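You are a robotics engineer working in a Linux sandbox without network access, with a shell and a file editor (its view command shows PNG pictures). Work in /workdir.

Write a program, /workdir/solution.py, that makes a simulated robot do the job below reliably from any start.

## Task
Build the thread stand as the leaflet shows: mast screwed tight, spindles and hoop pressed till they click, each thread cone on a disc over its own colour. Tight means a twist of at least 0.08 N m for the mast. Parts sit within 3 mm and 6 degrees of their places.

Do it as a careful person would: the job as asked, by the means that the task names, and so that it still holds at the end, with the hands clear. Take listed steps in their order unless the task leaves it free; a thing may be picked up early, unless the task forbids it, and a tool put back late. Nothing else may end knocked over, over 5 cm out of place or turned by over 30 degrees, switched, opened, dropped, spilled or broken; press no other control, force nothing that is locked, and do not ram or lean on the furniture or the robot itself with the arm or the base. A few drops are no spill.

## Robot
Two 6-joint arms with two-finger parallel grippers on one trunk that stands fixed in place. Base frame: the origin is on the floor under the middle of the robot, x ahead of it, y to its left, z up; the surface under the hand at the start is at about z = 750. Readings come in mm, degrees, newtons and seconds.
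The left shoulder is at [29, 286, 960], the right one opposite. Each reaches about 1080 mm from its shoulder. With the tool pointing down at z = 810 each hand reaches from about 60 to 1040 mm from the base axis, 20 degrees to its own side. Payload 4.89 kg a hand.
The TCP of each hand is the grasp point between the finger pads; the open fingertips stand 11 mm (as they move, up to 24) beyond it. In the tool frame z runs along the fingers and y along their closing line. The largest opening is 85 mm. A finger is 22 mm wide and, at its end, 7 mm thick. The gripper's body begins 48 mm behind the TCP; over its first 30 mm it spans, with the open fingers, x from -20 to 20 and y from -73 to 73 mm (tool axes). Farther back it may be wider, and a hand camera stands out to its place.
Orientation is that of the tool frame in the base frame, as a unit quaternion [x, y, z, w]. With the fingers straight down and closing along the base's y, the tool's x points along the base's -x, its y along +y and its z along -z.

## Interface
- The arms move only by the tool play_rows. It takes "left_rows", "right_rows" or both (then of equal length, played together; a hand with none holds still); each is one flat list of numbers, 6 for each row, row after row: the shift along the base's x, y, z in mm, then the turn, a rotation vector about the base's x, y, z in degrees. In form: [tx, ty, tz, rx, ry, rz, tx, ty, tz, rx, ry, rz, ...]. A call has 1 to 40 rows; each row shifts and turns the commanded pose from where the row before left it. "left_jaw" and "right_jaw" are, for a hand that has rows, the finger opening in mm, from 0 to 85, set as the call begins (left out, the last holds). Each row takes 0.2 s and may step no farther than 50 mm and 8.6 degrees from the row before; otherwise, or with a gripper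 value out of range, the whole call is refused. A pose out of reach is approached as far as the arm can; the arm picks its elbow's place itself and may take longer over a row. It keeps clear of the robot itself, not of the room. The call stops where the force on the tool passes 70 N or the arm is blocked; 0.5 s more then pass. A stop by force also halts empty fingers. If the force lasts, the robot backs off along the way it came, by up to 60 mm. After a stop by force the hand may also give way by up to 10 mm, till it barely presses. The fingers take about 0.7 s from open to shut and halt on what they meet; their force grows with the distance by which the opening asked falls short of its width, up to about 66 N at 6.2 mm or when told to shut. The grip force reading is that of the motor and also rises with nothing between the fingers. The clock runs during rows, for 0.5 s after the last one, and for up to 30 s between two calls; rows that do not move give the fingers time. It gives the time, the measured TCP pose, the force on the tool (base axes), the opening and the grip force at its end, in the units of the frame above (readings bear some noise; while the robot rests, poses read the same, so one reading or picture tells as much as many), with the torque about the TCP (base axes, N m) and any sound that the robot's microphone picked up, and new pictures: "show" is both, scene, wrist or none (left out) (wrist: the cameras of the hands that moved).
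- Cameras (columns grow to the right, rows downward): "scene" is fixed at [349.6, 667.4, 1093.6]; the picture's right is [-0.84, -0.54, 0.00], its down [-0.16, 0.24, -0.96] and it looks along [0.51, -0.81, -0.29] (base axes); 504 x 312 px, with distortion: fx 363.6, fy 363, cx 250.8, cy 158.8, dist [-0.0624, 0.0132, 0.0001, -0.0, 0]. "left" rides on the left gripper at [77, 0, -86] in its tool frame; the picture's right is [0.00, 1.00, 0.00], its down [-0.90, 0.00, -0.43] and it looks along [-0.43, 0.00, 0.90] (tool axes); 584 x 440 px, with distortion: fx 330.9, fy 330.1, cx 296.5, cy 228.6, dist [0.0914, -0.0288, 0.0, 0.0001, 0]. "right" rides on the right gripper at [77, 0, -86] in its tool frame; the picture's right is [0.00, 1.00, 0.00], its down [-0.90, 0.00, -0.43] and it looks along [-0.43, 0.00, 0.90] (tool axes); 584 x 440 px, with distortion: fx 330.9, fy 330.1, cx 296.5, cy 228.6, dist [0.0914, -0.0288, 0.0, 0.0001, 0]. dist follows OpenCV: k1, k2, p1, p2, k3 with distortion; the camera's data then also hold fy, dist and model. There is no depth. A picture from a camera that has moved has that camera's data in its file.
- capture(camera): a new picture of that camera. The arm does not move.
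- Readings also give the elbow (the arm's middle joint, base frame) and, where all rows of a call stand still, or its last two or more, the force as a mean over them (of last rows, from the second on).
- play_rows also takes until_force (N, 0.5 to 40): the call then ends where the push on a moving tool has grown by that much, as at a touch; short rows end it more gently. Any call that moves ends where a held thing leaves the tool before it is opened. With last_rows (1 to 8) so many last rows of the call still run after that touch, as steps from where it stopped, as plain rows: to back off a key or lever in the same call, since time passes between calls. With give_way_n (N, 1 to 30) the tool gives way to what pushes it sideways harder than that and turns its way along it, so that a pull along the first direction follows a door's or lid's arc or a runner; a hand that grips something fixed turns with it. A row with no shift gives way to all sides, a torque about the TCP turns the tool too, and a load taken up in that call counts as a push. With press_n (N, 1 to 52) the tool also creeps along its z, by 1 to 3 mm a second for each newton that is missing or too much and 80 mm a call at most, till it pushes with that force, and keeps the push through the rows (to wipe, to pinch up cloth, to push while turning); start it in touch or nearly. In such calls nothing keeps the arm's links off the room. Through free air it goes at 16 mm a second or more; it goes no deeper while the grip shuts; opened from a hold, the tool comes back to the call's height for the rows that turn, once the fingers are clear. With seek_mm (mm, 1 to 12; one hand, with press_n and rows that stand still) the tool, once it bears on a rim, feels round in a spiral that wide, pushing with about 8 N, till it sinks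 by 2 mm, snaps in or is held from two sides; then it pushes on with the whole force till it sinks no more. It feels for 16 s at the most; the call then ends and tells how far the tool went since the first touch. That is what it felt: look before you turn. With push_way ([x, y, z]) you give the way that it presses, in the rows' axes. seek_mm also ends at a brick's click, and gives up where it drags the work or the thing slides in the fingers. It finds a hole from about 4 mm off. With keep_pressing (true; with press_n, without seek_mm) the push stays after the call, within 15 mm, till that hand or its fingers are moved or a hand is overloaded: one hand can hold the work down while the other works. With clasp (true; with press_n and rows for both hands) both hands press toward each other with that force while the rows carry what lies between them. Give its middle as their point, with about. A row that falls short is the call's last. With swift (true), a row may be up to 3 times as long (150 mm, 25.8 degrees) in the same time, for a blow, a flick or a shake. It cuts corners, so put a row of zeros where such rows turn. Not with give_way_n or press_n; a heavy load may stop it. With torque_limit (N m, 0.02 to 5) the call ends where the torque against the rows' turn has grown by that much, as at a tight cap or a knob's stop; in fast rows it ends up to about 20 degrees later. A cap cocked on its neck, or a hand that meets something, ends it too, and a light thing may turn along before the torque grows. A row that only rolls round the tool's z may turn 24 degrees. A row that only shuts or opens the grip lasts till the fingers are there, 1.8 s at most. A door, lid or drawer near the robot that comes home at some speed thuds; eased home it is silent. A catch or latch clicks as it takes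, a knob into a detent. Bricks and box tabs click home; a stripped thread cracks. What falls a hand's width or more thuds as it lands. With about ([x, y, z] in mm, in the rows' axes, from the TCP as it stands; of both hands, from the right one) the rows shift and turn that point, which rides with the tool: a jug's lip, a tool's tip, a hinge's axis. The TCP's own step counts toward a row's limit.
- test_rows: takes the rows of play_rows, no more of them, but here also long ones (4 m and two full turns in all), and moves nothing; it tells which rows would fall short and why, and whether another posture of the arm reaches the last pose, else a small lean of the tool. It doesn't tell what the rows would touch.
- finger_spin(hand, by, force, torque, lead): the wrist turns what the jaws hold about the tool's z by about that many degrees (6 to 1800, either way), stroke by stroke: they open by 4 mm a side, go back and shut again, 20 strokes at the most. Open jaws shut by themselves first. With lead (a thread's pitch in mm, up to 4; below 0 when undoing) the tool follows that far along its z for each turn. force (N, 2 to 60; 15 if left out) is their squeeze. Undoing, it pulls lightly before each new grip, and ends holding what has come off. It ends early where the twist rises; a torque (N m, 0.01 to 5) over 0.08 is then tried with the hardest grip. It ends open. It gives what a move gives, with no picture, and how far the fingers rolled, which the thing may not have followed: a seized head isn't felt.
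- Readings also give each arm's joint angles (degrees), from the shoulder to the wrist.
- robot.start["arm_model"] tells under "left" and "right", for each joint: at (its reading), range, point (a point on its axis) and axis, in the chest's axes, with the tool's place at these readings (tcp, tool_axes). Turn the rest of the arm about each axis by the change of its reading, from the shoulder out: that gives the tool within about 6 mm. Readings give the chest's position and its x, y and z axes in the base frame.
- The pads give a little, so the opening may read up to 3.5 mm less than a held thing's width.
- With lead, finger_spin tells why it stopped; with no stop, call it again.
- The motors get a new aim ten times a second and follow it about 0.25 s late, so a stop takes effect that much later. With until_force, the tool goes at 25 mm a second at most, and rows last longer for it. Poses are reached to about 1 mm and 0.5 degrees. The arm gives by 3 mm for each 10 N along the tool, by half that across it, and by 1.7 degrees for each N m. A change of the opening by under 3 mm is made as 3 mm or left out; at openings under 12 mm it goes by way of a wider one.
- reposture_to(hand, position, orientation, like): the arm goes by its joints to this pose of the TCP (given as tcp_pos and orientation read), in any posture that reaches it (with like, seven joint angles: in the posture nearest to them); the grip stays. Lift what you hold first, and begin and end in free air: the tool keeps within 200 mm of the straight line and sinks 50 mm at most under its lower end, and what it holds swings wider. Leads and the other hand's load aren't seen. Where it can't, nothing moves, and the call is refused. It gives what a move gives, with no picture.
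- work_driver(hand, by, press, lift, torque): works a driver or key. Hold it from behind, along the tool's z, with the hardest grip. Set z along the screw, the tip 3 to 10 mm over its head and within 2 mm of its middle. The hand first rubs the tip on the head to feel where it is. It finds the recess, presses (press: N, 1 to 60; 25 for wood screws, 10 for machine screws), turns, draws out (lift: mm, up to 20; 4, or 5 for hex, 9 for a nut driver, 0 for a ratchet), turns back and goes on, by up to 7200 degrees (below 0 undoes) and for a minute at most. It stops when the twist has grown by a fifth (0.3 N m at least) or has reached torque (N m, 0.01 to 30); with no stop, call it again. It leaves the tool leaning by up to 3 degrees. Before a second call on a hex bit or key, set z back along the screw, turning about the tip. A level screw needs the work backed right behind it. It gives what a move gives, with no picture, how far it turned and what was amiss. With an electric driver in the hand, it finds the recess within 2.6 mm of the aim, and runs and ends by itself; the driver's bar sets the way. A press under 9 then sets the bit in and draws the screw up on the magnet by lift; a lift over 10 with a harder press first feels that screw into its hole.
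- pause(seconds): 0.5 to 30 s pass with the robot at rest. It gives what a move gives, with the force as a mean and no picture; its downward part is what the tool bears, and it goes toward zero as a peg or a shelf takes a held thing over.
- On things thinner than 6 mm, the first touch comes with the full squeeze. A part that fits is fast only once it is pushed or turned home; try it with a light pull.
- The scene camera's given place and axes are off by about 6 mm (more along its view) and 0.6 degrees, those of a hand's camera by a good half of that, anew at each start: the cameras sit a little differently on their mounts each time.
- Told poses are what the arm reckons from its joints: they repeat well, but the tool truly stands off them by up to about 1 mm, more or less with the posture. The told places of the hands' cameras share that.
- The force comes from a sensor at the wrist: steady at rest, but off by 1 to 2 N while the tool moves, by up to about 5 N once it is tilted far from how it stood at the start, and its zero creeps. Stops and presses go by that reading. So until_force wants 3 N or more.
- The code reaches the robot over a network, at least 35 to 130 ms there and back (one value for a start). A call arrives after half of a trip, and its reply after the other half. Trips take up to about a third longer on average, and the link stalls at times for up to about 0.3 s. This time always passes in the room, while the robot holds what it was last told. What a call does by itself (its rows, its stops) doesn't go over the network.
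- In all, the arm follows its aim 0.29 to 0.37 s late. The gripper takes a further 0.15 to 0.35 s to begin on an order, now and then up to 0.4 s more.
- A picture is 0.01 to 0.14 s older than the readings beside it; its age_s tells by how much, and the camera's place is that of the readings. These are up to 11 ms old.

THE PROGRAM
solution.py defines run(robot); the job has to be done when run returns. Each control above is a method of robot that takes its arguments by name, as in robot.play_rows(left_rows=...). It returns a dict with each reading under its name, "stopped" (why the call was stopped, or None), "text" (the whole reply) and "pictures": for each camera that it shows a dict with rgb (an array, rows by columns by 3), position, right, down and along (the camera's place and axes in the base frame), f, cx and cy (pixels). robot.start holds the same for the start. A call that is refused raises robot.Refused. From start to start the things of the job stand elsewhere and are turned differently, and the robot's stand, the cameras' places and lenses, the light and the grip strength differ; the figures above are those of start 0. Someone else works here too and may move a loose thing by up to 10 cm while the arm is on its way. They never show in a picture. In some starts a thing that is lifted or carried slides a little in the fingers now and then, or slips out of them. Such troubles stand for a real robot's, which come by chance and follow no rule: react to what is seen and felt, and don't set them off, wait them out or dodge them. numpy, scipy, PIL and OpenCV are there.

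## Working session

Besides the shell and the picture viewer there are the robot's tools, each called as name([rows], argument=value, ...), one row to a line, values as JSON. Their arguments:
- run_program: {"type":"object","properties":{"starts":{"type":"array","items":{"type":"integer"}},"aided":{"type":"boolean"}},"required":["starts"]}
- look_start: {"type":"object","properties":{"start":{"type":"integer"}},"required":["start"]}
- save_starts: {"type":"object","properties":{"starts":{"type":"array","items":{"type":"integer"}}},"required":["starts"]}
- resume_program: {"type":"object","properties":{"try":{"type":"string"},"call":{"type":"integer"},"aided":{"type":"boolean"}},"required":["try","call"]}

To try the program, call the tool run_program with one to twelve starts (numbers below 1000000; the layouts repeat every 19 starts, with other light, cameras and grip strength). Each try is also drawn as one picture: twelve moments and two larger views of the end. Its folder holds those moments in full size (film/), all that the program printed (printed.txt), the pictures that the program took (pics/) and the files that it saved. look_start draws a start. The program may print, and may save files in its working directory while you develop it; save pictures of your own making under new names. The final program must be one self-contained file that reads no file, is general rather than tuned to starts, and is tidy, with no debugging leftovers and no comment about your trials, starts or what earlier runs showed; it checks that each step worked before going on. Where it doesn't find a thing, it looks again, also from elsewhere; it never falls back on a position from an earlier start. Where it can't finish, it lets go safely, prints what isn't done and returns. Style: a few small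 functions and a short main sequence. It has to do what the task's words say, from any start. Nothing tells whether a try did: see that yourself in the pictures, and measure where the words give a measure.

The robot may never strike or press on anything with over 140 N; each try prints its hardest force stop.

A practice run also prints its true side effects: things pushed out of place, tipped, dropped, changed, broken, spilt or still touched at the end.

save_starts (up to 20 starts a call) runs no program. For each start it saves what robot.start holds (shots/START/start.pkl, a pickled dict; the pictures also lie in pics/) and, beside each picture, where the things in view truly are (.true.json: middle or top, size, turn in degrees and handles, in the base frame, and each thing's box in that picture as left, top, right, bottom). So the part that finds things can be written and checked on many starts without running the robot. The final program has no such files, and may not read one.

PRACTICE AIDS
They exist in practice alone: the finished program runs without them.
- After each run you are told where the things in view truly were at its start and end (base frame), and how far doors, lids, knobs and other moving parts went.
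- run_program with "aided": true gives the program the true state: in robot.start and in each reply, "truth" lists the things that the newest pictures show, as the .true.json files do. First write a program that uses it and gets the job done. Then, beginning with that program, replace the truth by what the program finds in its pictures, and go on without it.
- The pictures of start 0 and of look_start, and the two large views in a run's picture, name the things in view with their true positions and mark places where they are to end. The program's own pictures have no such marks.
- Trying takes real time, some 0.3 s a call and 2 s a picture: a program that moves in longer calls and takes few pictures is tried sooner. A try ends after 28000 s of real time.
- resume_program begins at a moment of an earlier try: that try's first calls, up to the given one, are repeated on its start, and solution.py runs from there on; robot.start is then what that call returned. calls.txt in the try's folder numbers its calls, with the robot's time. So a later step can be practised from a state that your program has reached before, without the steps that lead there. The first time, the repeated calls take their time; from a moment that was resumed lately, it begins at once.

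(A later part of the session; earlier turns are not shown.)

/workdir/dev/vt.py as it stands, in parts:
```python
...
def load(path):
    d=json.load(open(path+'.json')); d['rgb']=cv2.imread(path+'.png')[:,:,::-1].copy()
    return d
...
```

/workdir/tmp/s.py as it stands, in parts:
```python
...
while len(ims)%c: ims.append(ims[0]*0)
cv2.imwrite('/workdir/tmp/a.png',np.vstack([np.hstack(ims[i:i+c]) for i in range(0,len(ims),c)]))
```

run_program(starts=[2000,2001,2002,2003,2004,2005,2006,2007,2008,2009])

```text
start 2000: the program ran to its end; ended at 1145 s after 417 calls; force stops 0; side effects: none; picture: runs/040_start2000/film.png
truly, at the start (base frame, mm): thread stand base middle [725.0, -41.0, 768.0], turned -4.0 degrees; cone disc middle [628.0, 311.0, 760.0], turned -24.0 degrees; purple thread cone middle [877.0, 200.0, 792.0], turned -90.0 degrees; cone disc middle [650.0, 200.0, 763.0], turned -90.0 degrees; yellow thread cone middle [788.0, 290.0, 792.0], turned 162.0 degrees; cone disc middle [650.0, 132.0, 763.0], turned -90.0 degrees; green thread cone middle [877.0, 132.0, 792.0], turned -90.0 degrees; cone disc middle [722.0, 268.0, 763.0], turned -90.0 degrees; cream thread cone middle [805.0, 132.0, 792.0], turned -90.0 degrees; cone disc middle [722.0, 200.0, 763.0], turned -90.0 degrees; red thread cone middle [877.0, 268.0, 792.0], turned -90.0 degrees; cone disc middle [722.0, 132.0, 763.0], turned -90.0 degrees; blue thread cone middle [805.0, 200.0, 792.0], turned -90.0 degrees; spindle middle [765.0, -200.0, 813.0], turned -90.0 degrees; spindle middle [765.0, -250.0, 813.0], turned -90.0 degrees; spindle middle [765.0, -300.0, 813.0], turned -90.0 degrees
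truly, at the end (base frame, mm): thread stand base middle [725.0, -41.0, 768.0], turned -4.0 degrees; cone disc middle [697.0, 16.0, 786.0], turned -155.0 degrees; purple thread cone middle [690.0, -94.0, 825.0], turned -34.0 degrees; cone disc middle [662.0, -37.0, 786.0], turned -111.0 degrees; yellow thread cone middle [753.0, -98.0, 825.0], turned -152.0 degrees; cone disc middle [690.0, -94.0, 786.0], turned -79.0 degrees; green thread cone middle [789.0, -45.0, 825.0], turned -144.0 degrees; cone disc middle [761.0, 12.0, 786.0], turned 86.0 degrees; cream thread cone middle [760.0, 13.0, 826.0], turned 146.0 degrees; cone disc middle [789.0, -45.0, 786.0], turned 164.0 degrees; red thread cone middle [697.0, 17.0, 826.0], turned 176.0 degrees; cone disc middle [754.0, -98.0, 786.0], turned -136.0 degrees; blue thread cone middle [662.0, -37.0, 826.0], turned -83.0 degrees; spindle middle [697.0, 16.0, 817.0], turned -64.0 degrees; spindle middle [662.0, -37.0, 817.0], turned -3.0 degrees; spindle middle [690.0, -94.0, 817.0], turned -84.0 degrees
The stand is built.

start 2001: the program ran to its end; ended at 1197 s after 453 calls; force stops 0; side effects: none; picture: runs/040_start2001/film.png
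truly, at the start (base frame, mm): thread stand base middle [827.0, 61.0, 768.0], turned -86.0 degrees; cone disc middle [650.0, 368.0, 763.0], turned -90.0 degrees; purple thread cone middle [877.0, 300.0, 792.0], turned -90.0 degrees; cone disc middle [650.0, 300.0, 763.0], turned -90.0 degrees; yellow thread cone middle [788.0, 365.0, 792.0], turned -116.0 degrees; cone disc middle [650.0, 232.0, 763.0], turned -90.0 degrees; green thread cone middle [877.0, 232.0, 792.0], turned -90.0 degrees; cone disc middle [722.0, 368.0, 763.0], turned -90.0 degrees; cream thread cone middle [805.0, 232.0, 792.0], turned -90.0 degrees; cone disc middle [722.0, 300.0, 763.0], turned -90.0 degrees; red thread cone middle [877.0, 368.0, 792.0], turned -90.0 degrees; cone disc middle [722.0, 232.0, 763.0], turned -90.0 degrees; blue thread cone middle [800.0, 288.0, 792.0], turned -96.0 degrees; spindle middle [764.0, -101.0, 813.0], turned -89.0 degrees; spindle middle [765.0, -151.0, 813.0], turned -89.0 degrees; spindle middle [766.0, -201.0, 813.0], turned -89.0 degrees
truly, at the end (base frame, mm): thread stand base middle [705.0, 57.0, 768.0], turned -87.0 degrees; cone disc middle [701.0, 121.0, 786.0], turned 108.0 degrees; purple thread cone middle [647.0, 86.0, 826.0], turned -127.0 degrees; cone disc middle [648.0, 85.0, 786.0], turned -160.0 degrees; yellow thread cone middle [652.0, 22.0, 826.0], turned -173.0 degrees; cone disc middle [652.0, 22.0, 786.0], turned -103.0 degrees; green thread cone middle [708.0, -6.0, 826.0], turned 0.0 degrees; cone disc middle [759.0, 92.0, 786.0], turned 77.0 degrees; cream thread cone middle [762.0, 29.0, 825.0], turned -46.0 degrees; cone disc middle [763.0, 29.0, 786.0], turned -29.0 degrees; red thread cone middle [760.0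, 93.0, 826.0], turned 43.0 degrees; cone disc middle [709.0, -7.0, 786.0], turned -10.0 degrees; blue thread cone middle [702.0, 121.0, 826.0], turned -53.0 degrees; spindle middle [701.0, 121.0, 817.0], turned -176.0 degrees; spindle middle [648.0, 86.0, 817.0], turned -125.0 degrees; spindle middle [651.0, 22.0, 817.0], turned -96.0 degrees
Trouble: the cone slipped out of the fingers.
The stand is built.

start 2002: the program ran to its end; ended at 1242 s after 473 calls; force stops 0; side effects: none; picture: runs/040_start2002/film.png
truly, at the start (base frame, mm): thread stand base middle [787.0, 30.0, 768.0], turned -92.0 degrees; cone disc middle [600.0, 318.0, 763.0], turned -90.0 degrees; purple thread cone middle [815.0, 251.0, 792.0], turned -157.0 degrees; cone disc middle [600.0, 250.0, 763.0], turned -90.0 degrees; yellow thread cone middle [747.0, 374.0, 790.0], turned 69.0 degrees; cone disc middle [600.0, 182.0, 763.0], turned -90.0 degrees; green thread cone middle [827.0, 182.0, 792.0], turned -90.0 degrees; cone disc middle [672.0, 318.0, 763.0], turned -90.0 degrees; cream thread cone middle [755.0, 182.0, 792.0], turned -90.0 degrees; cone disc middle [672.0, 250.0, 763.0], turned -90.0 degrees; red thread cone middle [827.0, 318.0, 792.0], turned -90.0 degrees; cone disc middle [672.0, 182.0, 763.0], turned -90.0 degrees; blue thread cone middle [755.0, 250.0, 792.0], turned -90.0 degrees; spindle middle [715.0, -150.0, 813.0], turned -90.0 degrees; spindle middle [715.0, -200.0, 813.0], turned -90.0 degrees; spindle middle [715.0, -250.0, 813.0], turned -90.0 degrees
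truly, at the end (base frame, mm): thread stand base middle [727.0, 29.0, 768.0], turned -87.0 degrees; cone disc middle [723.0, 94.0, 786.0], turned -176.0 degrees; purple thread cone middle [670.0, 59.0, 826.0], turned 178.0 degrees; cone disc middle [670.0, 59.0, 786.0], turned -162.0 degrees; yellow thread cone middle [674.0, -5.0, 826.0], turned -172.0 degrees; cone disc middle [674.0, -6.0, 786.0], turned -88.0 degrees; green thread cone middle [732.0, -35.0, 826.0], turned -7.0 degrees; cone disc middle [780.0, 64.0, 786.0], turned 123.0 degrees; cream thread cone middle [785.0, 0.0, 825.0], turned -86.0 degrees; cone disc middle [784.0, 0.0, 786.0], turned -12.0 degrees; red thread cone middle [780.0, 64.0, 826.0], turned -86.0 degrees; cone disc middle [731.0, -35.0, 786.0], turned -41.0 degrees; blue thread cone middle [724.0, 94.0, 826.0], turned -126.0 degrees; spindle middle [723.0, 93.0, 817.0], turned -97.0 degrees; spindle middle [670.0, 58.0, 817.0], turned 153.0 degrees; spindle middle [673.0, -6.0, 817.0], turned 72.0 degrees
Trouble: the cone has slid in the fingers.
The stand is built.

start 2003: the program ran to its end; ended at 1178 s after 450 calls; force stops 0; side effects: none; picture: runs/040_start2003/film.png
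truly, at the start (base frame, mm): thread stand base middle [647.0, -36.0, 768.0], turned -100.0 degrees; cone disc middle [550.0, 268.0, 763.0], turned -90.0 degrees; purple thread cone middle [796.0, 225.0, 792.0], turned -91.0 degrees; cone disc middle [550.0, 200.0, 763.0], turned -90.0 degrees; yellow thread cone middle [705.0, 268.0, 792.0], turned -90.0 degrees; cone disc middle [538.0, 138.0, 763.0], turned 171.0 degrees; green thread cone middle [808.0, 106.0, 792.0], turned -70.0 degrees; cone disc middle [613.0, 298.0, 763.0], turned 27.0 degrees; cream thread cone middle [705.0, 132.0, 792.0], turned -90.0 degrees; cone disc middle [622.0, 200.0, 763.0], turned -90.0 degrees; red thread cone middle [803.0, 296.0, 792.0], turned 135.0 degrees; cone disc middle [622.0, 132.0, 763.0], turned -90.0 degrees; blue thread cone middle [705.0, 200.0, 792.0], turned -90.0 degrees; spindle middle [665.0, -200.0, 813.0], turned -90.0 degrees; spindle middle [665.0, -250.0, 813.0], turned -90.0 degrees; spindle middle [665.0, -300.0, 813.0], turned -90.0 degrees
truly, at the end (base frame, mm): thread stand base middle [647.0, -36.0, 768.0], turned -100.0 degrees; cone disc middle [598.0, 6.0, 786.0], turned -130.0 degrees; purple thread cone middle [598.0, 6.0, 826.0], turned -130.0 degrees; cone disc middle [708.0, -14.0, 786.0], turned -52.0 degrees; yellow thread cone middle [588.0, -58.0, 826.0], turned -141.0 degrees; cone disc middle [697.0, -77.0, 787.0], turned -89.0 degrees; green thread cone middle [638.0, -99.0, 826.0], turned 10.0 degrees; cone disc middle [658.0, 28.0, 786.0], turned -154.0 degrees; cream thread cone middle [697.0, -77.0, 826.0], turned -39.0 degrees; cone disc middle [587.0, -57.0, 786.0], turned -70.0 degrees; red thread cone middle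 [709.0, -14.0, 826.0], turned -173.0 degrees; cone disc middle [637.0, -99.0, 786.0], turned -51.0 degrees; blue thread cone middle [659.0, 27.0, 826.0], turned 20.0 degrees; spindle middle [658.0, 27.0, 817.0], turned 81.0 degrees; spindle middle [708.0, -14.0, 817.0], turned -60.0 degrees; spindle middle [697.0, -77.0, 818.0], turned -80.0 degrees
Trouble: the disc is not where it was.
The stand is built.

start 2004: the program ran to its end; ended at 1230 s after 449 calls; force stops 0; side effects: none; picture: runs/040_start2004/film.png
truly, at the start (base frame, mm): thread stand base middle [866.0, 20.0, 768.0], turned -91.0 degrees; cone disc middle [700.0, 318.0, 763.0], turned -90.0 degrees; purple thread cone middle [927.0, 250.0, 792.0], turned -90.0 degrees; cone disc middle [700.0, 250.0, 763.0], turned -90.0 degrees; yellow thread cone middle [855.0, 318.0, 792.0], turned -90.0 degrees; cone disc middle [700.0, 182.0, 763.0], turned -90.0 degrees; green thread cone middle [942.0, 184.0, 792.0], turned -99.0 degrees; cone disc middle [772.0, 318.0, 763.0], turned -90.0 degrees; cream thread cone middle [855.0, 182.0, 792.0], turned -90.0 degrees; cone disc middle [772.0, 250.0, 763.0], turned -90.0 degrees; red thread cone middle [919.0, 349.0, 792.0], turned 5.0 degrees; cone disc middle [772.0, 182.0, 763.0], turned -90.0 degrees; blue thread cone middle [836.0, 249.0, 792.0], turned -159.0 degrees; spindle middle [815.0, -150.0, 813.0], turned -90.0 degrees; spindle middle [815.0, -200.0, 813.0], turned -90.0 degrees; spindle middle [815.0, -250.0, 813.0], turned -90.0 degrees
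truly, at the end (base frame, mm): thread stand base middle [739.0, 12.0, 768.0], turned -86.0 degrees; cone disc middle [792.0, 47.0, 786.0], turned 33.0 degrees; purple thread cone middle [681.0, 40.0, 826.0], turned -116.0 degrees; cone disc middle [796.0, -16.0, 786.0], turned 138.0 degrees; yellow thread cone middle [685.0, -23.0, 826.0], turned -117.0 degrees; cone disc middle [742.0, -52.0, 786.0], turned -39.0 degrees; green thread cone middle [742.0, -52.0, 825.0], turned 24.0 degrees; cone disc middle [681.0, 40.0, 786.0], turned -174.0 degrees; cream thread cone middle [796.0, -16.0, 826.0], turned -76.0 degrees; cone disc middle [686.0, -24.0, 786.0], turned -8.0 degrees; red thread cone middle [792.0, 48.0, 826.0], turned 139.0 degrees; cone disc middle [734.0, 76.0, 786.0], turned -175.0 degrees; blue thread cone middle [734.0, 76.0, 825.0], turned 114.0 degrees; spindle middle [734.0, 75.0, 817.0], turned -177.0 degrees; spindle middle [681.0, 40.0, 817.0], turned -116.0 degrees; spindle middle [685.0, -24.0, 817.0], turned -96.0 degrees
Trouble: the hand met something on its way to the disc.
The stand is built.

start 2005: the program ran to its end; ended at 1191 s after 423 calls; force stops 0; side effects: none; picture: runs/040_start2005/film.png
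truly, at the start (base frame, mm): thread stand base middle [878.0, 10.0, 768.0], turned -92.0 degrees; cone disc middle [686.0, 349.0, 763.0], turned 140.0 degrees; purple thread cone middle [927.0, 250.0, 792.0], turned -90.0 degrees; cone disc middle [700.0, 250.0, 763.0], turned -90.0 degrees; yellow thread cone middle [855.0, 318.0, 792.0], turned -90.0 degrees; cone disc middle [700.0, 182.0, 763.0], turned -90.0 degrees; green thread cone middle [927.0, 182.0, 792.0], turned -90.0 degrees; cone disc middle [772.0, 318.0, 763.0], turned -90.0 degrees; cream thread cone middle [855.0, 182.0, 792.0], turned -90.0 degrees; cone disc middle [772.0, 250.0, 763.0], turned -90.0 degrees; red thread cone middle [946.0, 342.0, 792.0], turned 5.0 degrees; cone disc middle [772.0, 182.0, 763.0], turned -90.0 degrees; blue thread cone middle [855.0, 250.0, 792.0], turned -90.0 degrees; spindle middle [798.0, -149.0, 813.0], turned -89.0 degrees; spindle middle [799.0, -199.0, 813.0], turned -89.0 degrees; spindle middle [800.0, -249.0, 813.0], turned -89.0 degrees
truly, at the end (base frame, mm): thread stand base middle [741.0, 6.0, 768.0], turned -86.0 degrees; cone disc middle [737.0, 70.0, 786.0], turned -30.0 degrees; purple thread cone middle [684.0, 35.0, 826.0], turned -117.0 degrees; cone disc middle [684.0, 34.0, 786.0], turned -115.0 degrees; yellow thread cone middle [687.0, -29.0, 825.0], turned -127.0 degrees; cone disc middle [687.0, -29.0, 786.0], turned -99.0 degrees; green thread cone middle [744.0, -57.0, 825.0], turned -26.0 degrees; cone disc middle [794.0, 42.0, 786.0], turned 87.0 degrees; cream thread cone middle [798.0, -22.0, 826.0], turned 153.0 degrees; cone disc middle [797.0, -22.0, 786.0], turned 46.0 degrees; red thread cone middle [795.0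, 42.0, 826.0], turned 139.0 degrees; cone disc middle [745.0, -57.0, 786.0], turned -38.0 degrees; blue thread cone middle [737.0, 71.0, 825.0], turned -177.0 degrees; spindle middle [736.0, 70.0, 817.0], turned -86.0 degrees; spindle middle [687.0, -30.0, 817.0], turned -55.0 degrees; spindle middle [794.0, 41.0, 817.0], turned -155.0 degrees
The stand is built.

start 2006: the program ran to its end; ended at 1224 s after 484 calls; force stops 1, the hardest at 70 N; side effects: none; picture: runs/040_start2006/film.png
truly, at the start (base frame, mm): thread stand base middle [770.0, 20.0, 768.0], turned -88.0 degrees; cone disc middle [600.0, 332.0, 763.0], turned -90.0 degrees; purple thread cone middle [827.0, 264.0, 792.0], turned -90.0 degrees; cone disc middle [600.0, 264.0, 763.0], turned -90.0 degrees; yellow thread cone middle [755.0, 332.0, 792.0], turned -90.0 degrees; cone disc middle [601.0, 196.0, 763.0], turned -90.0 degrees; green thread cone middle [825.0, 186.0, 792.0], turned 7.0 degrees; cone disc middle [669.0, 350.0, 763.0], turned 96.0 degrees; cream thread cone middle [756.0, 196.0, 792.0], turned -90.0 degrees; cone disc middle [672.0, 264.0, 763.0], turned -90.0 degrees; red thread cone middle [827.0, 332.0, 792.0], turned -90.0 degrees; cone disc middle [698.0, 201.0, 763.0], turned 169.0 degrees; blue thread cone middle [738.0, 266.0, 792.0], turned 136.0 degrees; spindle middle [731.0, -147.0, 813.0], turned -91.0 degrees; spindle middle [730.0, -197.0, 813.0], turned -91.0 degrees; spindle middle [729.0, -247.0, 813.0], turned -91.0 degrees
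truly, at the end (base frame, mm): thread stand base middle [732.0, 19.0, 768.0], turned -87.0 degrees; cone disc middle [728.0, 83.0, 786.0], turned 108.0 degrees; purple thread cone middle [675.0, 48.0, 826.0], turned -128.0 degrees; cone disc middle [675.0, 48.0, 786.0], turned -73.0 degrees; yellow thread cone middle [677.0, -17.0, 826.0], turned -137.0 degrees; cone disc middle [678.0, -16.0, 786.0], turned -99.0 degrees; green thread cone middle [734.0, -44.0, 826.0], turned 109.0 degrees; cone disc middle [785.0, 54.0, 786.0], turned -126.0 degrees; cream thread cone middle [788.0, -10.0, 826.0], turned -98.0 degrees; cone disc middle [788.0, -10.0, 786.0], turned -55.0 degrees; red thread cone middle [785.0, 53.0, 825.0], turned -27.0 degrees; cone disc middle [734.0, -45.0, 786.0], turned -132.0 degrees; blue thread cone middle [728.0, 83.0, 826.0], turned 49.0 degrees; spindle middle [728.0, 83.0, 817.0], turned -178.0 degrees; spindle middle [675.0, 48.0, 817.0], turned -117.0 degrees; spindle middle [678.0, -16.0, 817.0], turned -108.0 degrees
The stand is built.

start 2007: the program ran to its end; ended at 1123 s after 430 calls; force stops 0; side effects: none; picture: runs/040_start2007/film.png
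truly, at the start (base frame, mm): thread stand base middle [631.0, 12.0, 768.0], turned -81.0 degrees; cone disc middle [555.0, 362.0, 763.0], turned -7.0 degrees; purple thread cone middle [774.0, 264.0, 792.0], turned -91.0 degrees; cone disc middle [547.0, 269.0, 763.0], turned -91.0 degrees; yellow thread cone middle [704.0, 333.0, 792.0], turned -91.0 degrees; cone disc middle [545.0, 201.0, 763.0], turned -91.0 degrees; green thread cone middle [802.0, 190.0, 792.0], turned 9.0 degrees; cone disc middle [621.0, 336.0, 763.0], turned -91.0 degrees; cream thread cone middle [700.0, 197.0, 792.0], turned -91.0 degrees; cone disc middle [619.0, 268.0, 763.0], turned -91.0 degrees; red thread cone middle [776.0, 332.0, 792.0], turned -91.0 degrees; cone disc middle [617.0, 200.0, 763.0], turned -91.0 degrees; blue thread cone middle [702.0, 265.0, 792.0], turned -91.0 degrees; spindle middle [665.0, -150.0, 813.0], turned -90.0 degrees; spindle middle [665.0, -200.0, 813.0], turned -90.0 degrees; spindle middle [665.0, -250.0, 813.0], turned -90.0 degrees
truly, at the end (base frame, mm): thread stand base middle [631.0, 12.0, 768.0], turned -81.0 degrees; cone disc middle [621.0, 75.0, 786.0], turned -167.0 degrees; purple thread cone middle [571.0, 34.0, 826.0], turned -122.0 degrees; cone disc middle [572.0, 34.0, 786.0], turned -125.0 degrees; yellow thread cone middle [582.0, -29.0, 826.0], turned -122.0 degrees; cone disc middle [582.0, -29.0, 786.0], turned -35.0 degrees; green thread cone middle [642.0, -52.0, 826.0], turned 109.0 degrees; cone disc middle [680.0, 53.0, 786.0], turned -6.0 degrees; cream thread cone middle [691.0, -11.0, 826.0], turned -82.0 degrees; cone disc middle [691.0, -11.0, 786.0], turned -95.0 degrees; red thread cone middle [681.0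, 52.0, 825.0], turned 59.0 degrees; cone disc middle [642.0, -51.0, 786.0], turned -37.0 degrees; blue thread cone middle [621.0, 74.0, 825.0], turned -131.0 degrees; spindle middle [621.0, 75.0, 817.0], turned -171.0 degrees; spindle middle [571.0, 34.0, 817.0], turned -111.0 degrees; spindle middle [582.0, -29.0, 817.0], turned -91.0 degrees
Trouble: the spindle has slid in the fingers.
The stand is built.

start 2008: the program ran to its end; ended at 1201 s after 438 calls; force stops 0; side effects: none; picture: runs/040_start2008/film.png
truly, at the start (base frame, mm): thread stand base middle [835.0, -102.0, 768.0], turned -91.0 degrees; cone disc middle [644.0, 207.0, 763.0], turned -173.0 degrees; purple thread cone middle [877.0, 150.0, 792.0], turned -90.0 degrees; cone disc middle [650.0, 150.0, 763.0], turned -90.0 degrees; yellow thread cone middle [782.0, 275.0, 789.0], turned -109.0 degrees; cone disc middle [650.0, 82.0, 763.0], turned -90.0 degrees; green thread cone middle [877.0, 82.0, 792.0], turned -90.0 degrees; cone disc middle [722.0, 218.0, 763.0], turned -90.0 degrees; cream thread cone middle [805.0, 82.0, 792.0], turned -90.0 degrees; cone disc middle [722.0, 150.0, 763.0], turned -90.0 degrees; red thread cone middle [877.0, 218.0, 792.0], turned -90.0 degrees; cone disc middle [722.0, 82.0, 763.0], turned -90.0 degrees; blue thread cone middle [805.0, 150.0, 792.0], turned -90.0 degrees; spindle middle [765.0, -250.0, 813.0], turned -90.0 degrees; spindle middle [765.0, -300.0, 813.0], turned -90.0 degrees; spindle middle [765.0, -350.0, 813.0], turned -90.0 degrees
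truly, at the end (base frame, mm): thread stand base middle [673.0, -95.0, 768.0], turned -94.0 degrees; cone disc middle [621.0, -60.0, 786.0], turned 153.0 degrees; purple thread cone middle [619.0, -60.0, 825.0], turned -123.0 degrees; cone disc middle [616.0, -123.0, 786.0], turned -3.0 degrees; yellow thread cone middle [616.0, -124.0, 826.0], turned 138.0 degrees; cone disc middle [669.0, -159.0, 786.0], turned -44.0 degrees; green thread cone middle [669.0, -159.0, 826.0], turned -34.0 degrees; cone disc middle [678.0, -31.0, 786.0], turned 178.0 degrees; cream thread cone middle [726.0, -130.0, 825.0], turned -143.0 degrees; cone disc middle [731.0, -67.0, 786.0], turned 134.0 degrees; red thread cone middle [730.0, -66.0, 825.0], turned -124.0 degrees; cone disc middle [727.0, -131.0, 786.0], turned -106.0 degrees; blue thread cone middle [676.0, -32.0, 825.0], turned -34.0 degrees; spindle middle [677.0, -31.0, 817.0], turned -93.0 degrees; spindle middle [731.0, -67.0, 817.0], turned -153.0 degrees; spindle middle [727.0, -131.0, 817.0], turned 6.0 degrees
The stand is built.

start 2009: the program ran to its end; ended at 1195 s after 469 calls; force stops 0; side effects: none; picture: runs/040_start2009/film.png
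truly, at the start (base frame, mm): thread stand base middle [887.0, -83.0, 768.0], turned -97.0 degrees; cone disc middle [705.0, 237.0, 763.0], turned 153.0 degrees; purple thread cone middle [927.0, 150.0, 792.0], turned -90.0 degrees; cone disc middle [700.0, 150.0, 763.0], turned -90.0 degrees; yellow thread cone middle [855.0, 218.0, 792.0], turned -90.0 degrees; cone disc middle [700.0, 82.0, 763.0], turned -90.0 degrees; green thread cone middle [927.0, 82.0, 792.0], turned -90.0 degrees; cone disc middle [772.0, 218.0, 763.0], turned -90.0 degrees; cream thread cone middle [855.0, 82.0, 792.0], turned -90.0 degrees; cone disc middle [772.0, 150.0, 763.0], turned -90.0 degrees; red thread cone middle [923.0, 247.0, 792.0], turned 58.0 degrees; cone disc middle [772.0, 82.0, 763.0], turned -90.0 degrees; blue thread cone middle [855.0, 150.0, 792.0], turned -90.0 degrees; spindle middle [806.0, -248.0, 813.0], turned -87.0 degrees; spindle middle [808.0, -298.0, 813.0], turned -87.0 degrees; spindle middle [811.0, -348.0, 813.0], turned -87.0 degrees
truly, at the end (base frame, mm): thread stand base middle [694.0, -73.0, 768.0], turned -96.0 degrees; cone disc middle [701.0, -9.0, 786.0], turned -19.0 degrees; purple thread cone middle [642.0, -36.0, 826.0], turned -126.0 degrees; cone disc middle [636.0, -100.0, 786.0], turned -65.0 degrees; yellow thread cone middle [636.0, -101.0, 826.0], turned -146.0 degrees; cone disc middle [688.0, -137.0, 786.0], turned -47.0 degrees; green thread cone middle [688.0, -138.0, 825.0], turned 34.0 degrees; cone disc middle [642.0, -36.0, 786.0], turned 99.0 degrees; cream thread cone middle [747.0, -111.0, 825.0], turned -96.0 degrees; cone disc middle [752.0, -47.0, 786.0], turned -93.0 degrees; red thread cone middle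 [751.0, -48.0, 826.0], turned 143.0 degrees; cone disc middle [745.0, -110.0, 786.0], turned -110.0 degrees; blue thread cone middle [701.0, -11.0, 826.0], turned -36.0 degrees; spindle middle [700.0, -10.0, 817.0], turned -101.0 degrees; spindle middle [752.0, -47.0, 817.0], turned -63.0 degrees; spindle middle [746.0, -110.0, 817.0], turned -72.0 degrees
Trouble: the right hand did not get to its place: stopped in row 20 (right hand): the held thing left the tool; the commanded pose is now the measured one.
The stand is built.
```

```bash
cd /workdir && dev/keep 040 && ls runs/040_start2000 runs/040_start2000/film | head -40 && head -5 runs/040_start2000/calls.txt | cut -c1-300 && for d in runs/040_*; do echo $d snaps $(grep -c -i 'snap' $d/calls.txt) spin $(grep -c finger_spin $d/calls.txt); done; ls dev tmp | head -150 | tr '\n' ' '
```

```text
4.5G	/workdir/keep
runs/040_start2000:
calls.txt
film
film.png
pics
printed.txt
solution.py

runs/040_start2000/film:
00_0s.png
01_31s.png
02_68s.png
03_109s.png
04_143s.png
05_188s.png
06_358s.png
07_459s.png
08_571s.png
09_708s.png
10_936s.png
11_1145s.png
1 4.2 s play_rows
2 7.8 s play_rows
3 7.9 s capture
4 12.9 s play_rows
5 13.0 s capture
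runs/040_start2000 snaps 0 spin 3
runs/040_start2001 snaps 0 spin 3
runs/040_start2002 snaps 0 spin 3
runs/040_start2003 snaps 0 spin 3
runs/040_start2004 snaps 0 spin 3
runs/040_start2005 snaps 0 spin 3
runs/040_start2006 snaps 0 spin 3
runs/040_start2007 snaps 0 spin 3
runs/040_start2008 snaps 0 spin 3
runs/040_start2009 snaps 0 spin 3
dev: __pycache__ arm0.py build.sh conf.json e1.py e2.py e3.py e4.py e5.py e6.py ed.py fit0.py harness.py keep lg m1.py m2.py m3.py m4.py m5.py m6.py m7.py m8.py m9.py mock.py p1.py p2.py p3.py p4.py py r1.py r2.py r3.py r4.py r5.py r6.py r7.py r8.py sheet.py stand.py stub.py t1.py t2.py t3.py tr tv.py two u1.py u2.py u3.py v vt.py w0.py w1.py w2.py w3.py w4.py w5.py w6.py w7.py x1.py x3.py  tmp: 1 2 3 a.png a0.txt a1.txt a21.png a26.png all_left_0.png all_left_1.png all_right_0.png all_right_1.png all_scene_0.png all_scene_1.png b.png b0.png b1.png c.png cands0.pkl cands1.pkl carry.py close.pkl e.py e4_017_start58.pkl e4_017_start67.pkl g.py h.py m.txt m0_-1_0 m1.txt m10_-1_0 m11_-1_0 m11_1_2 m11_3_0 m11_3_1 m11_4_2 m16_16_0 m1_-1_0 m2_-1_0 m2_15_2 m2_9_0 m3_-1_0 m3_3_1 m3_4_1 m3_9_1 m7_-1_0 m7_3_0 m8_-1_0 m8_3_0 m8_9_0 m9_-1_0 mock.txt mounts.pkl neg0.pkl neg1.pkl o0.txt o1 o1.txt o2 p1.py p1.txt p2.py p4a.txt probe.py q.py r70.txt r71.txt r_cone.pkl rods.pkl s.py s0.png s1.py s2.py s3.py s4.py s5.py t.py t2.py t30.txt x x.py x1.npy x1.pkl x2.py 
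```

View /workdir/runs/040_start2009/film.png

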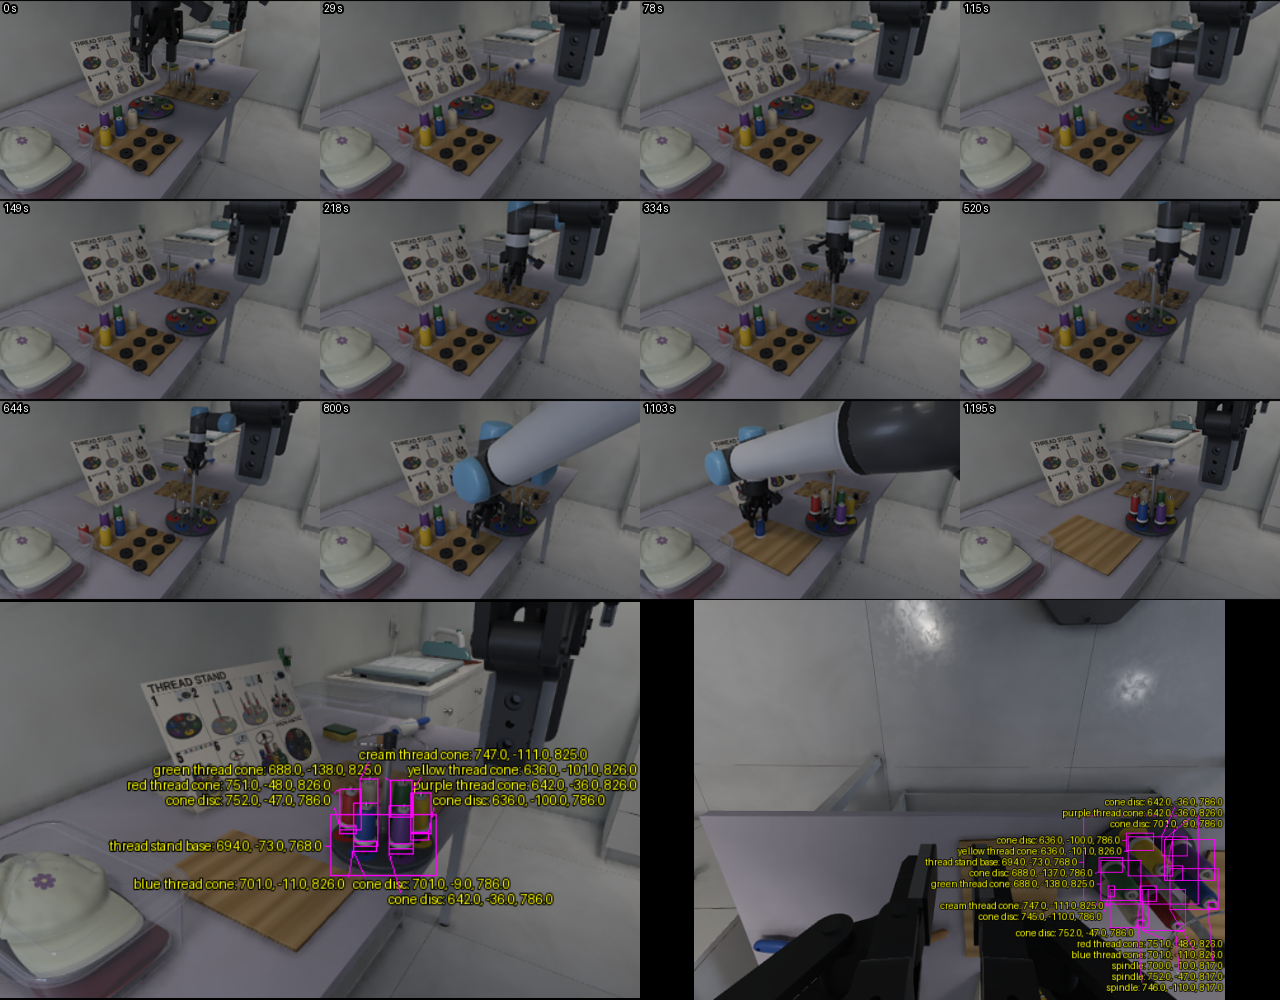

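```bash
cd /workdir && cat > tmp/end.py <<'EOF'
import sys,glob,json,cv2,numpy as np
run=sys.argv[1]; tiles=[]
for d in sorted(glob.glob(f'/workdir/runs/{run}_*')):
    im=cv2.imread(sorted(glob.glob(d+'/film/11_*'))[0]); h,w=im.shape[:2]
    hsv=cv2.cvtColor(im,cv2.COLOR_BGR2HSV)
    f0=cv2.imread(sorted(glob.glob(d+'/film/01_*'))[0])
    m=((hsv[...,1]>120)&(hsv[...,2]>35)&(np.abs(im.astype(int)-f0).sum(2)>50)&((hsv[...,0]>35)&(hsv[...,0]<150)))
    ys,xs=np.nonzero(m); cx,cy=int(np.median(xs)),int(np.median(ys))
    s=int(w*.13); p=cv2.copyMakeBorder(im,200,200,200,200,cv2.BORDER_CONSTANT)
    t=p[cy+200-int(s*1.45):cy+200+int(s*.75),cx+200-s:cx+200+s]
    t=cv2.resize(t,(320,352),interpolation=cv2.INTER_CUBIC); t=np.uint8(np.clip(t*(200/np.percentile(t,97)),0,255))
    cv2.putText(t,d[-4:],(4,18),0,.6,(0,255,255),2); tiles.append(t)
while len(tiles)%5: tiles.append(0*tiles[0])
cv2.imwrite('/workdir/tmp/a.png',np.vstack([np.hstack(tiles[k:k+5]) for k in range(0,len(tiles),5)])); print(w,h)
EOF
dev/py tmp/end.py 040; cat runs/040_start2009/printed.txt; ls runs/040_start2009/pics | wc -l; ls runs/040_start2009/pics | tail -8; tail -30 runs/040_start2009/calls.txt | tr '\n' ';'
```

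```text
640 400
Trouble: the right hand did not get to its place: stopped in row 20 (right hand): the held thing left the tool; the commanded pose is now the measured one.
The stand is built.
260
491_right.json
491_right.png
493_right.json
493_right.png
497_right.json
497_right.png
499_right.json
499_right.png
440 1124.8 s capture;441 1131.1 s play_rows;442 1136.3 s play_rows;443 1136.3 s capture;444 1141.0 s play_rows;445 1141.1 s capture;446 1143.4 s play_rows;447 1145.2 s play_rows;448 1147.3 s play_rows;449 1147.3 s capture;450 1152.9 s play_rows;451 1153.0 s capture;452 1155.2 s play_rows;453 1156.7 s play_rows;454 1158.1 s play_rows;455 1162.0 s play_rows;456 1163.2 s play_rows;457 1164.5 s play_rows;458 1166.7 s play_rows;459 1168.5 s play_rows;460 1171.3 s play_rows;461 1173.8 s play_rows;462 1175.3 s play_rows;463 1182.3 s play_rows;464 1183.6 s play_rows;465 1184.8 s play_rows;466 1186.1 s play_rows;467 1188.3 s play_rows;468 1190.1 s play_rows;469 1194.7 s play_rows;
```

View /workdir/tmp/a.png

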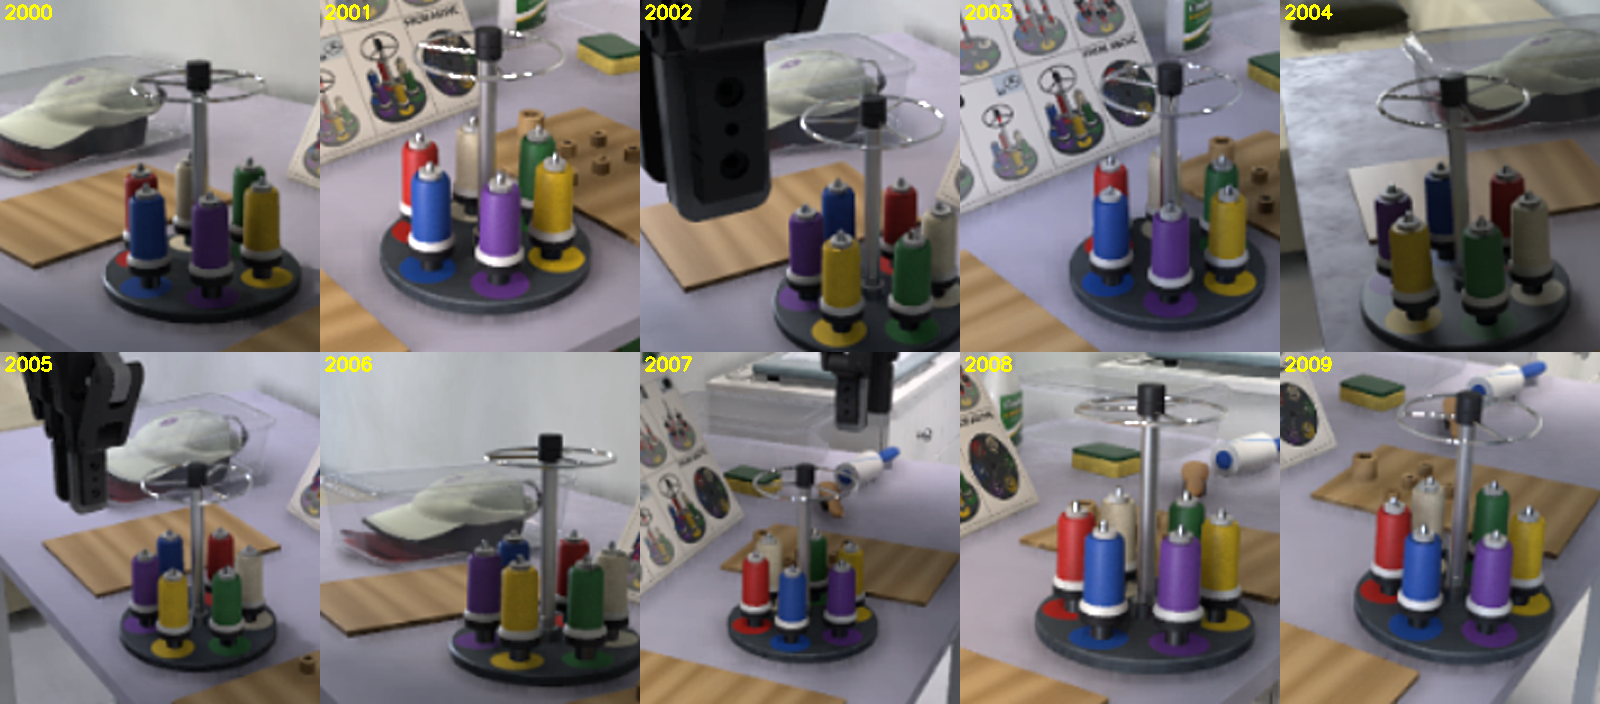

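```bash
cd /workdir && sed -n 20,62p runs/040_start2009/calls.txt | tr '\n' ';'; echo; ls runs/040_start2009/pics | grep png | sed -n 12,32p | tr '\n' ' '; echo; for f in $(ls runs/040_start2009/pics/*.json | sed -n 14,26p); do python3 -c "
import json,sys; d=json.load(open('$f')); print('$f'[-14:], [round(x) for x in d['position']], d.get('clock'))"; done; cmp solution.py dev/stand.py && echo same
```

```text
20 48.5 s capture;21 52.4 s play_rows;22 52.5 s capture;23 58.7 s play_rows;24 58.8 s capture;25 62.3 s play_rows;26 62.3 s capture;27 65.8 s play_rows;28 65.9 s capture;29 77.8 s play_rows;30 82.7 s play_rows;31 82.7 s capture;32 86.2 s play_rows;33 86.3 s capture;34 89.8 s play_rows;35 89.8 s capture;36 100.9 s play_rows;37 100.9 s capture;38 105.2 s play_rows;39 107.7 s play_rows;40 111.9 s play_rows;41 114.5 s play_rows;42 116.4 s play_rows;43 118.7 s play_rows;44 118.7 s capture;45 121.2 s play_rows;46 123.1 s play_rows;47 127.0 s play_rows;48 127.0 s capture;49 131.7 s play_rows;50 131.7 s capture;51 136.0 s play_rows;52 138.4 s play_rows;53 139.9 s play_rows;54 142.6 s play_rows;55 144.4 s play_rows;56 148.7 s play_rows;57 148.8 s capture;58 153.6 s play_rows;59 158.8 s play_rows;60 158.9 s capture;61 164.3 s play_rows;62 164.3 s capture;
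026_left.png 029_left.png 032_left.png 034_left.png 037_left.png 041_right.png 044_right.png 046_right.png 049_right.png 058_right.png 063_right.png 066_right.png 075_right.png 079_left.png 081_left.png 084_left.png 086_left.png 088_left.png 091_left.png 093_left.png 097_right.png 
/032_left.json [707, 301, 1093] None
/034_left.json [737, 149, 1161] None
/037_left.json [706, -1, 1093] None
041_right.json [708, -159, 1093] None
044_right.json [736, -309, 1161] None
046_right.json [708, -460, 1093] None
049_right.json [848, -150, 947] None
058_right.json [850, -149, 947] None
063_right.json [681, -81, 1138] None
066_right.json [668, -139, 947] None
075_right.json [483, -73, 1138] None
/079_left.json [487, -74, 1139] None
/081_left.json [732, -8, 1096] None
same
```

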